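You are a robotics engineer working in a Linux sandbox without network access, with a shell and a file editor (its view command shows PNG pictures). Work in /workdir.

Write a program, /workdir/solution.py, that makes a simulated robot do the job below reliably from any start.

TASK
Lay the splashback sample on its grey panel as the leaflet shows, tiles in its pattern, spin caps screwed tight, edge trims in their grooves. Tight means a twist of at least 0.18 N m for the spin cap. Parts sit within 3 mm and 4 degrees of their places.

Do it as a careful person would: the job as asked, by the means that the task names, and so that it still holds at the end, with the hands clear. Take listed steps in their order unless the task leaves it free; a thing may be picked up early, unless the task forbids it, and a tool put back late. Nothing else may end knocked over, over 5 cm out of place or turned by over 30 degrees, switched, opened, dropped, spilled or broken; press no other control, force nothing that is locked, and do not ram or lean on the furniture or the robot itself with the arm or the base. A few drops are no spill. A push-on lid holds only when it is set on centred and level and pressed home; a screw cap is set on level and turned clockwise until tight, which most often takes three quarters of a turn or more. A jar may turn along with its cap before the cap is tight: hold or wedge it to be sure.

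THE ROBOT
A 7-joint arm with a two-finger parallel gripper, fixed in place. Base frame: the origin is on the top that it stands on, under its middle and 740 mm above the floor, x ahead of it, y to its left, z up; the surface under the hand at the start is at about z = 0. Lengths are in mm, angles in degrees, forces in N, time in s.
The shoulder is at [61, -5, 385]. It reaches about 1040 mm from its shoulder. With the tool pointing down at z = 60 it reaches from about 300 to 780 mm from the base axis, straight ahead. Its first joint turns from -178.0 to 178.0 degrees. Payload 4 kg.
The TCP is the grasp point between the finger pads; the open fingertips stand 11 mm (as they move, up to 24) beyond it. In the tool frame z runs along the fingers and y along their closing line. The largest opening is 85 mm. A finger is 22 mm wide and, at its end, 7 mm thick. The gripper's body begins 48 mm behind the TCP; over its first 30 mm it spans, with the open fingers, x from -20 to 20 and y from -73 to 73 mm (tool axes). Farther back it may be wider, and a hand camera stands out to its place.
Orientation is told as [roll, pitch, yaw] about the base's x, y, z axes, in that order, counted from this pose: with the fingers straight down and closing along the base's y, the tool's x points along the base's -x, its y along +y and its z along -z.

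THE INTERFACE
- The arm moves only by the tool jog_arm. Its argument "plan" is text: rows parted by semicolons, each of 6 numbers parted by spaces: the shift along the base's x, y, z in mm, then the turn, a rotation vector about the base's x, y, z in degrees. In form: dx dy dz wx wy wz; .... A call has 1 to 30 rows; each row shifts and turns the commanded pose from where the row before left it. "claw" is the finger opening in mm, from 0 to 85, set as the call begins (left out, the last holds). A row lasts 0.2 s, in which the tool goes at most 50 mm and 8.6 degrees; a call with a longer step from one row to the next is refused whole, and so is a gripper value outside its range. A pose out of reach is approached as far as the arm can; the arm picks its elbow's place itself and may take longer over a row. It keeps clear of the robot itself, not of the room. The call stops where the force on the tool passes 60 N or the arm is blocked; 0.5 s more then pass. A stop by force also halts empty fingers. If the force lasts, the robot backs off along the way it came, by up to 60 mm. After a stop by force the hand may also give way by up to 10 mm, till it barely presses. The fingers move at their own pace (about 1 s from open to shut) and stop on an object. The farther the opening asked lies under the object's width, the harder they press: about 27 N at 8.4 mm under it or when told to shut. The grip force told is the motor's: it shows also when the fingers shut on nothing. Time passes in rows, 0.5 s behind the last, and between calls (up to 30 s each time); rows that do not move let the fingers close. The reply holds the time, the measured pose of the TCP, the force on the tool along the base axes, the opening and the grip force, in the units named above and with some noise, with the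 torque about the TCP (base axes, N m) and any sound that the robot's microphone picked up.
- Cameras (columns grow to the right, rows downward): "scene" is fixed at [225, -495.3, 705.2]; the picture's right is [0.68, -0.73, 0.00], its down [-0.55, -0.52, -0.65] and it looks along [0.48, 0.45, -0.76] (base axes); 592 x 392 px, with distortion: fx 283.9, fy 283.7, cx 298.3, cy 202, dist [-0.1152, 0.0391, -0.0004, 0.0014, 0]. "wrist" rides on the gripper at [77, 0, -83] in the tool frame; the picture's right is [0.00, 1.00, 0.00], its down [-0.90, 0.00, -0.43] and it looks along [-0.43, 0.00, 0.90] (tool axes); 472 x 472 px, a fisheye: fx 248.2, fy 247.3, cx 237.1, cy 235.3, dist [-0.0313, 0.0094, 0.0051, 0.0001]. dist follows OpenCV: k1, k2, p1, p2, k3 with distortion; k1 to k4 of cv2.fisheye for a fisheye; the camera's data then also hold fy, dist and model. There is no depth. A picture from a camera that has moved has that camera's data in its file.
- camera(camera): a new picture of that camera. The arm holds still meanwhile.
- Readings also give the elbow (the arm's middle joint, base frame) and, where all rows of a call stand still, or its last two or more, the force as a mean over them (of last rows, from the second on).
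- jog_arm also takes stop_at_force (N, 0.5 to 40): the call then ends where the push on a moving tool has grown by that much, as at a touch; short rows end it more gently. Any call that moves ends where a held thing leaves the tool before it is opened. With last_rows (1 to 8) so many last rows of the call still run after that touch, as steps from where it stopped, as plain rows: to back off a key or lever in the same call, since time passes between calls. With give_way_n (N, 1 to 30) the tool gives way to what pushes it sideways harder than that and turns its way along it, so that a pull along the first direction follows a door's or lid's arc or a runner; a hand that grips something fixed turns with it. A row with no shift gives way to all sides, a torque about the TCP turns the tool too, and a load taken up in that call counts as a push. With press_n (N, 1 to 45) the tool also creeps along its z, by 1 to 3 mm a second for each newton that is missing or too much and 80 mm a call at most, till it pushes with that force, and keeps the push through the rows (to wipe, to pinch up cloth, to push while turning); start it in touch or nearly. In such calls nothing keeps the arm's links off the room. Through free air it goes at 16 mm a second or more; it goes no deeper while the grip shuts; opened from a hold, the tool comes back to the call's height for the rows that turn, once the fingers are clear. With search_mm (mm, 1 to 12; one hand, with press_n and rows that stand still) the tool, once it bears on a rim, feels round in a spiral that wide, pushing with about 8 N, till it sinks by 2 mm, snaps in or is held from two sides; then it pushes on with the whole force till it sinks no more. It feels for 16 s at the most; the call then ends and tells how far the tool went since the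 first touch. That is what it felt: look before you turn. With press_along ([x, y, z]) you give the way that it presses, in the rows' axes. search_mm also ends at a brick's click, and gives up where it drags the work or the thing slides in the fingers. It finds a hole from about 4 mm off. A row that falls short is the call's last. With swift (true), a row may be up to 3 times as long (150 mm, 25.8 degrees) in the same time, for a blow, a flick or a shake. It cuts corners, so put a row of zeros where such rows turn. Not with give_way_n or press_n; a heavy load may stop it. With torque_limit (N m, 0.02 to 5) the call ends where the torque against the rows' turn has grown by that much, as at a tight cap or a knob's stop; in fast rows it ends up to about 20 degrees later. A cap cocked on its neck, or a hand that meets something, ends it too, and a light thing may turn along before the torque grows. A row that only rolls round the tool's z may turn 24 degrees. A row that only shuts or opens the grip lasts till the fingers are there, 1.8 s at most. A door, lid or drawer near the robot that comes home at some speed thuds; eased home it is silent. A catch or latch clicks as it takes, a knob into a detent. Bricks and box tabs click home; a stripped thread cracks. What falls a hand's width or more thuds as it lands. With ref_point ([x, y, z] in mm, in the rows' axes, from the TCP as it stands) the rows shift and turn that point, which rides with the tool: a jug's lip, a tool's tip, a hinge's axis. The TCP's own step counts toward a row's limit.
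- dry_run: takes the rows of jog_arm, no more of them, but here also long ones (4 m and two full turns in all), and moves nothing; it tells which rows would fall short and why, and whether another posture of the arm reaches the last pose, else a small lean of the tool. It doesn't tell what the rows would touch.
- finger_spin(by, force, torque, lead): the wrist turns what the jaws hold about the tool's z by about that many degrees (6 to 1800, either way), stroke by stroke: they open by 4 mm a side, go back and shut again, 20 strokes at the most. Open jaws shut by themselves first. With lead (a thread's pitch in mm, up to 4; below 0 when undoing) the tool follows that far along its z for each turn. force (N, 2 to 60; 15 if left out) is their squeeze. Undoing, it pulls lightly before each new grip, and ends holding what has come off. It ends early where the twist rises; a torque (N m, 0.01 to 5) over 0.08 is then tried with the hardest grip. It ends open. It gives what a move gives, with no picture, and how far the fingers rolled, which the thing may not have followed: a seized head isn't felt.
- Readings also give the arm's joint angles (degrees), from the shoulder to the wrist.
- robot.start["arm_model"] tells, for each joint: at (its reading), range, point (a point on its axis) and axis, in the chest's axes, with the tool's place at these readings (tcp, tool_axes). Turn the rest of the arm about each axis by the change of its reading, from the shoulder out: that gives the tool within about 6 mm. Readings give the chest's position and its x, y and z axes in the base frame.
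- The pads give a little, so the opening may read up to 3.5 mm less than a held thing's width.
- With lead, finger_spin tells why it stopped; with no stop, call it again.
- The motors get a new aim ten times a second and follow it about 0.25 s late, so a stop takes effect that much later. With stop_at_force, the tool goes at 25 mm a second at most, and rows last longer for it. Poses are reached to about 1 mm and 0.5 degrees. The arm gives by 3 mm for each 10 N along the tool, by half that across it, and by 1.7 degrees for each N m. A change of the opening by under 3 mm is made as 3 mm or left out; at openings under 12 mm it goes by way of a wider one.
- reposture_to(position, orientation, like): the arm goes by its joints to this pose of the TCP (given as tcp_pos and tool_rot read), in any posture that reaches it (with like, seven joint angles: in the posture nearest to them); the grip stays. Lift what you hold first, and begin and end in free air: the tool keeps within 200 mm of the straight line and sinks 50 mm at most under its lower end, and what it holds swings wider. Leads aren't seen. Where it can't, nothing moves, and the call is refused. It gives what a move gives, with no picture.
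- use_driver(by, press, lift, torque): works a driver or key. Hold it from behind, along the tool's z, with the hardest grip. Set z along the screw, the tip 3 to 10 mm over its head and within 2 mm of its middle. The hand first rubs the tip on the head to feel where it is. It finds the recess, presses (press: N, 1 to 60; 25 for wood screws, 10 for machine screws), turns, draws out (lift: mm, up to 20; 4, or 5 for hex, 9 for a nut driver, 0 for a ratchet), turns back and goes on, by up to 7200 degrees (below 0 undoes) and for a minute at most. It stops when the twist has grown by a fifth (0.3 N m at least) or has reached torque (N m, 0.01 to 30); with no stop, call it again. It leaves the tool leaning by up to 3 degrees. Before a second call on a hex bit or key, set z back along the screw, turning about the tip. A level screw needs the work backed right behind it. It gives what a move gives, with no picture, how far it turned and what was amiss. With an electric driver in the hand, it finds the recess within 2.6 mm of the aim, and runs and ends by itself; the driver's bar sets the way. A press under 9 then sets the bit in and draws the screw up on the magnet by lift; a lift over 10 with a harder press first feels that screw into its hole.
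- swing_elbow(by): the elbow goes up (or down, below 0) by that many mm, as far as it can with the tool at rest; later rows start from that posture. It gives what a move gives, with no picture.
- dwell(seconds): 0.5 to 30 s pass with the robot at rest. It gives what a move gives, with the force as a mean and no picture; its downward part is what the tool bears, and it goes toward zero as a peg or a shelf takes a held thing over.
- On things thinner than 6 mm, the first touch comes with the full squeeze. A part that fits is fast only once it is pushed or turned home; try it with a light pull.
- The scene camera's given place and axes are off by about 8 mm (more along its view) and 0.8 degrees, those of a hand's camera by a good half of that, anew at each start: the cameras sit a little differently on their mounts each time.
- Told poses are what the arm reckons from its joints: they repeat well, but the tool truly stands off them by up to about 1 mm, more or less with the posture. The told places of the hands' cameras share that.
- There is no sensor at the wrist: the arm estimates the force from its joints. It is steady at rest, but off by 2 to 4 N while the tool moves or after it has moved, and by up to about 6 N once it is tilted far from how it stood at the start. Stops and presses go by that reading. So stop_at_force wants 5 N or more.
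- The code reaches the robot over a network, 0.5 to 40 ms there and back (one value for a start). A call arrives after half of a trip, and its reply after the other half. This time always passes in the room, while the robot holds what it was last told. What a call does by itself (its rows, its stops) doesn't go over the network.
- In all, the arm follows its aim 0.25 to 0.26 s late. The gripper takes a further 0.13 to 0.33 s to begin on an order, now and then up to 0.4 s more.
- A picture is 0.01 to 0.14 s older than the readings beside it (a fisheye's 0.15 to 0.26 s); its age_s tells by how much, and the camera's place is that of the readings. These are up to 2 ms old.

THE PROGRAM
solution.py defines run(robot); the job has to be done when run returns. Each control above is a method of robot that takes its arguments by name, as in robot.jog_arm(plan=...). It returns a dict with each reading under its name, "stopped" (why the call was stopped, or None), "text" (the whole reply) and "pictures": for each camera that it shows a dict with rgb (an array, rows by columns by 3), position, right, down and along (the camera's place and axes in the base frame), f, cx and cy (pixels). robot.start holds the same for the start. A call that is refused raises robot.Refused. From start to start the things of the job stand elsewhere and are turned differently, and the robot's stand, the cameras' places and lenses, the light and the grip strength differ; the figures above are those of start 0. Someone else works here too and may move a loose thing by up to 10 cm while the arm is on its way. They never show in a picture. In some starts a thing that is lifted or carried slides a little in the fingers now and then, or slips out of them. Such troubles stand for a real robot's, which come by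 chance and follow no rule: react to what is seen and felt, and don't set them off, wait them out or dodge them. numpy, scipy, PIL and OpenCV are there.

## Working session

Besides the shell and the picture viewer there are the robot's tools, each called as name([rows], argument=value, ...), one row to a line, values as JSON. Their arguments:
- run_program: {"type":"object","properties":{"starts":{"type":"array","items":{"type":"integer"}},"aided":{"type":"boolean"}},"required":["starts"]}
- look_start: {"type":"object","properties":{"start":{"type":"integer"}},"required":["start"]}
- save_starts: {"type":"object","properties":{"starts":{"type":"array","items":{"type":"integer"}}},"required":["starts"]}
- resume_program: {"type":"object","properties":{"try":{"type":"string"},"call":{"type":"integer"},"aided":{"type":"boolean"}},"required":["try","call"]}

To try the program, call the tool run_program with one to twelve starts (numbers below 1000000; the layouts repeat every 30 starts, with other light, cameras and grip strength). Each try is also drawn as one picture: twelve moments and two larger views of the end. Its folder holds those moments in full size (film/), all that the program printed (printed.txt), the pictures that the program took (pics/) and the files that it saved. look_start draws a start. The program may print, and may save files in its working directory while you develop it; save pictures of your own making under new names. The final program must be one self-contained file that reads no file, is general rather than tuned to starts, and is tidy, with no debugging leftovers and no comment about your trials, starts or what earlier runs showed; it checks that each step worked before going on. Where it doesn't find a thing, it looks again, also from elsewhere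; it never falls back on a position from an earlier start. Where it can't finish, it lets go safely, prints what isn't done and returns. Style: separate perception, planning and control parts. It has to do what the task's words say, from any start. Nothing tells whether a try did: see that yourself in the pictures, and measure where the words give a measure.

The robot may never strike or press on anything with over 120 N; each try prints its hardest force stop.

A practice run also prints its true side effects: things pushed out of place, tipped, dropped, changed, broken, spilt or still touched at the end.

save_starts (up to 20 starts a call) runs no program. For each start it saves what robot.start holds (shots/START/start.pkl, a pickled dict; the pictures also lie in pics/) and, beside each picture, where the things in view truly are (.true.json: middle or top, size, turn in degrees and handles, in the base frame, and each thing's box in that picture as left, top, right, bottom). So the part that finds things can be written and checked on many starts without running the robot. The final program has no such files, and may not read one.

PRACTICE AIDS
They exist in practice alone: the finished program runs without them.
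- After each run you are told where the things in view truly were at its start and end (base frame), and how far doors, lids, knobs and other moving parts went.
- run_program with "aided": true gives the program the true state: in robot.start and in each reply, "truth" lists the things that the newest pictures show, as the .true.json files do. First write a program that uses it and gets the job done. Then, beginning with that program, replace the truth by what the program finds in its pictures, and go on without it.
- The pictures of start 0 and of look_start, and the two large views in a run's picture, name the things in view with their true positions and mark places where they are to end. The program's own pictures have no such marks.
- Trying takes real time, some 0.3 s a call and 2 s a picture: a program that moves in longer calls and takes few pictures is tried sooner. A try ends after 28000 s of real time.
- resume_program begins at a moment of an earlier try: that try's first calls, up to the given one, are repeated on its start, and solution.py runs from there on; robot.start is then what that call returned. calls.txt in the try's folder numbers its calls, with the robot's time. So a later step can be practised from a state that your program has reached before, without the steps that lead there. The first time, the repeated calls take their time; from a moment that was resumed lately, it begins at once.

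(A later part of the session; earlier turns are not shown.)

View /workdir/v/f3.png

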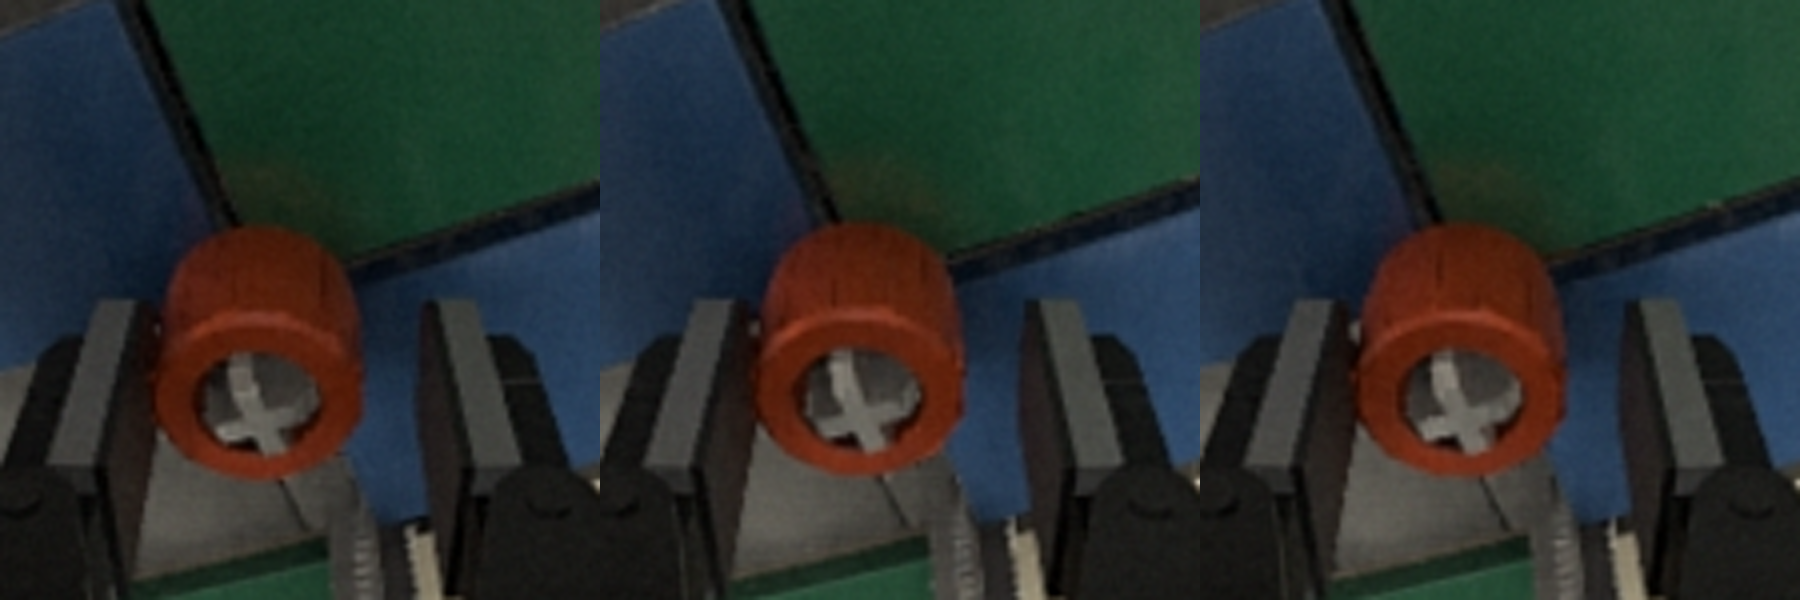

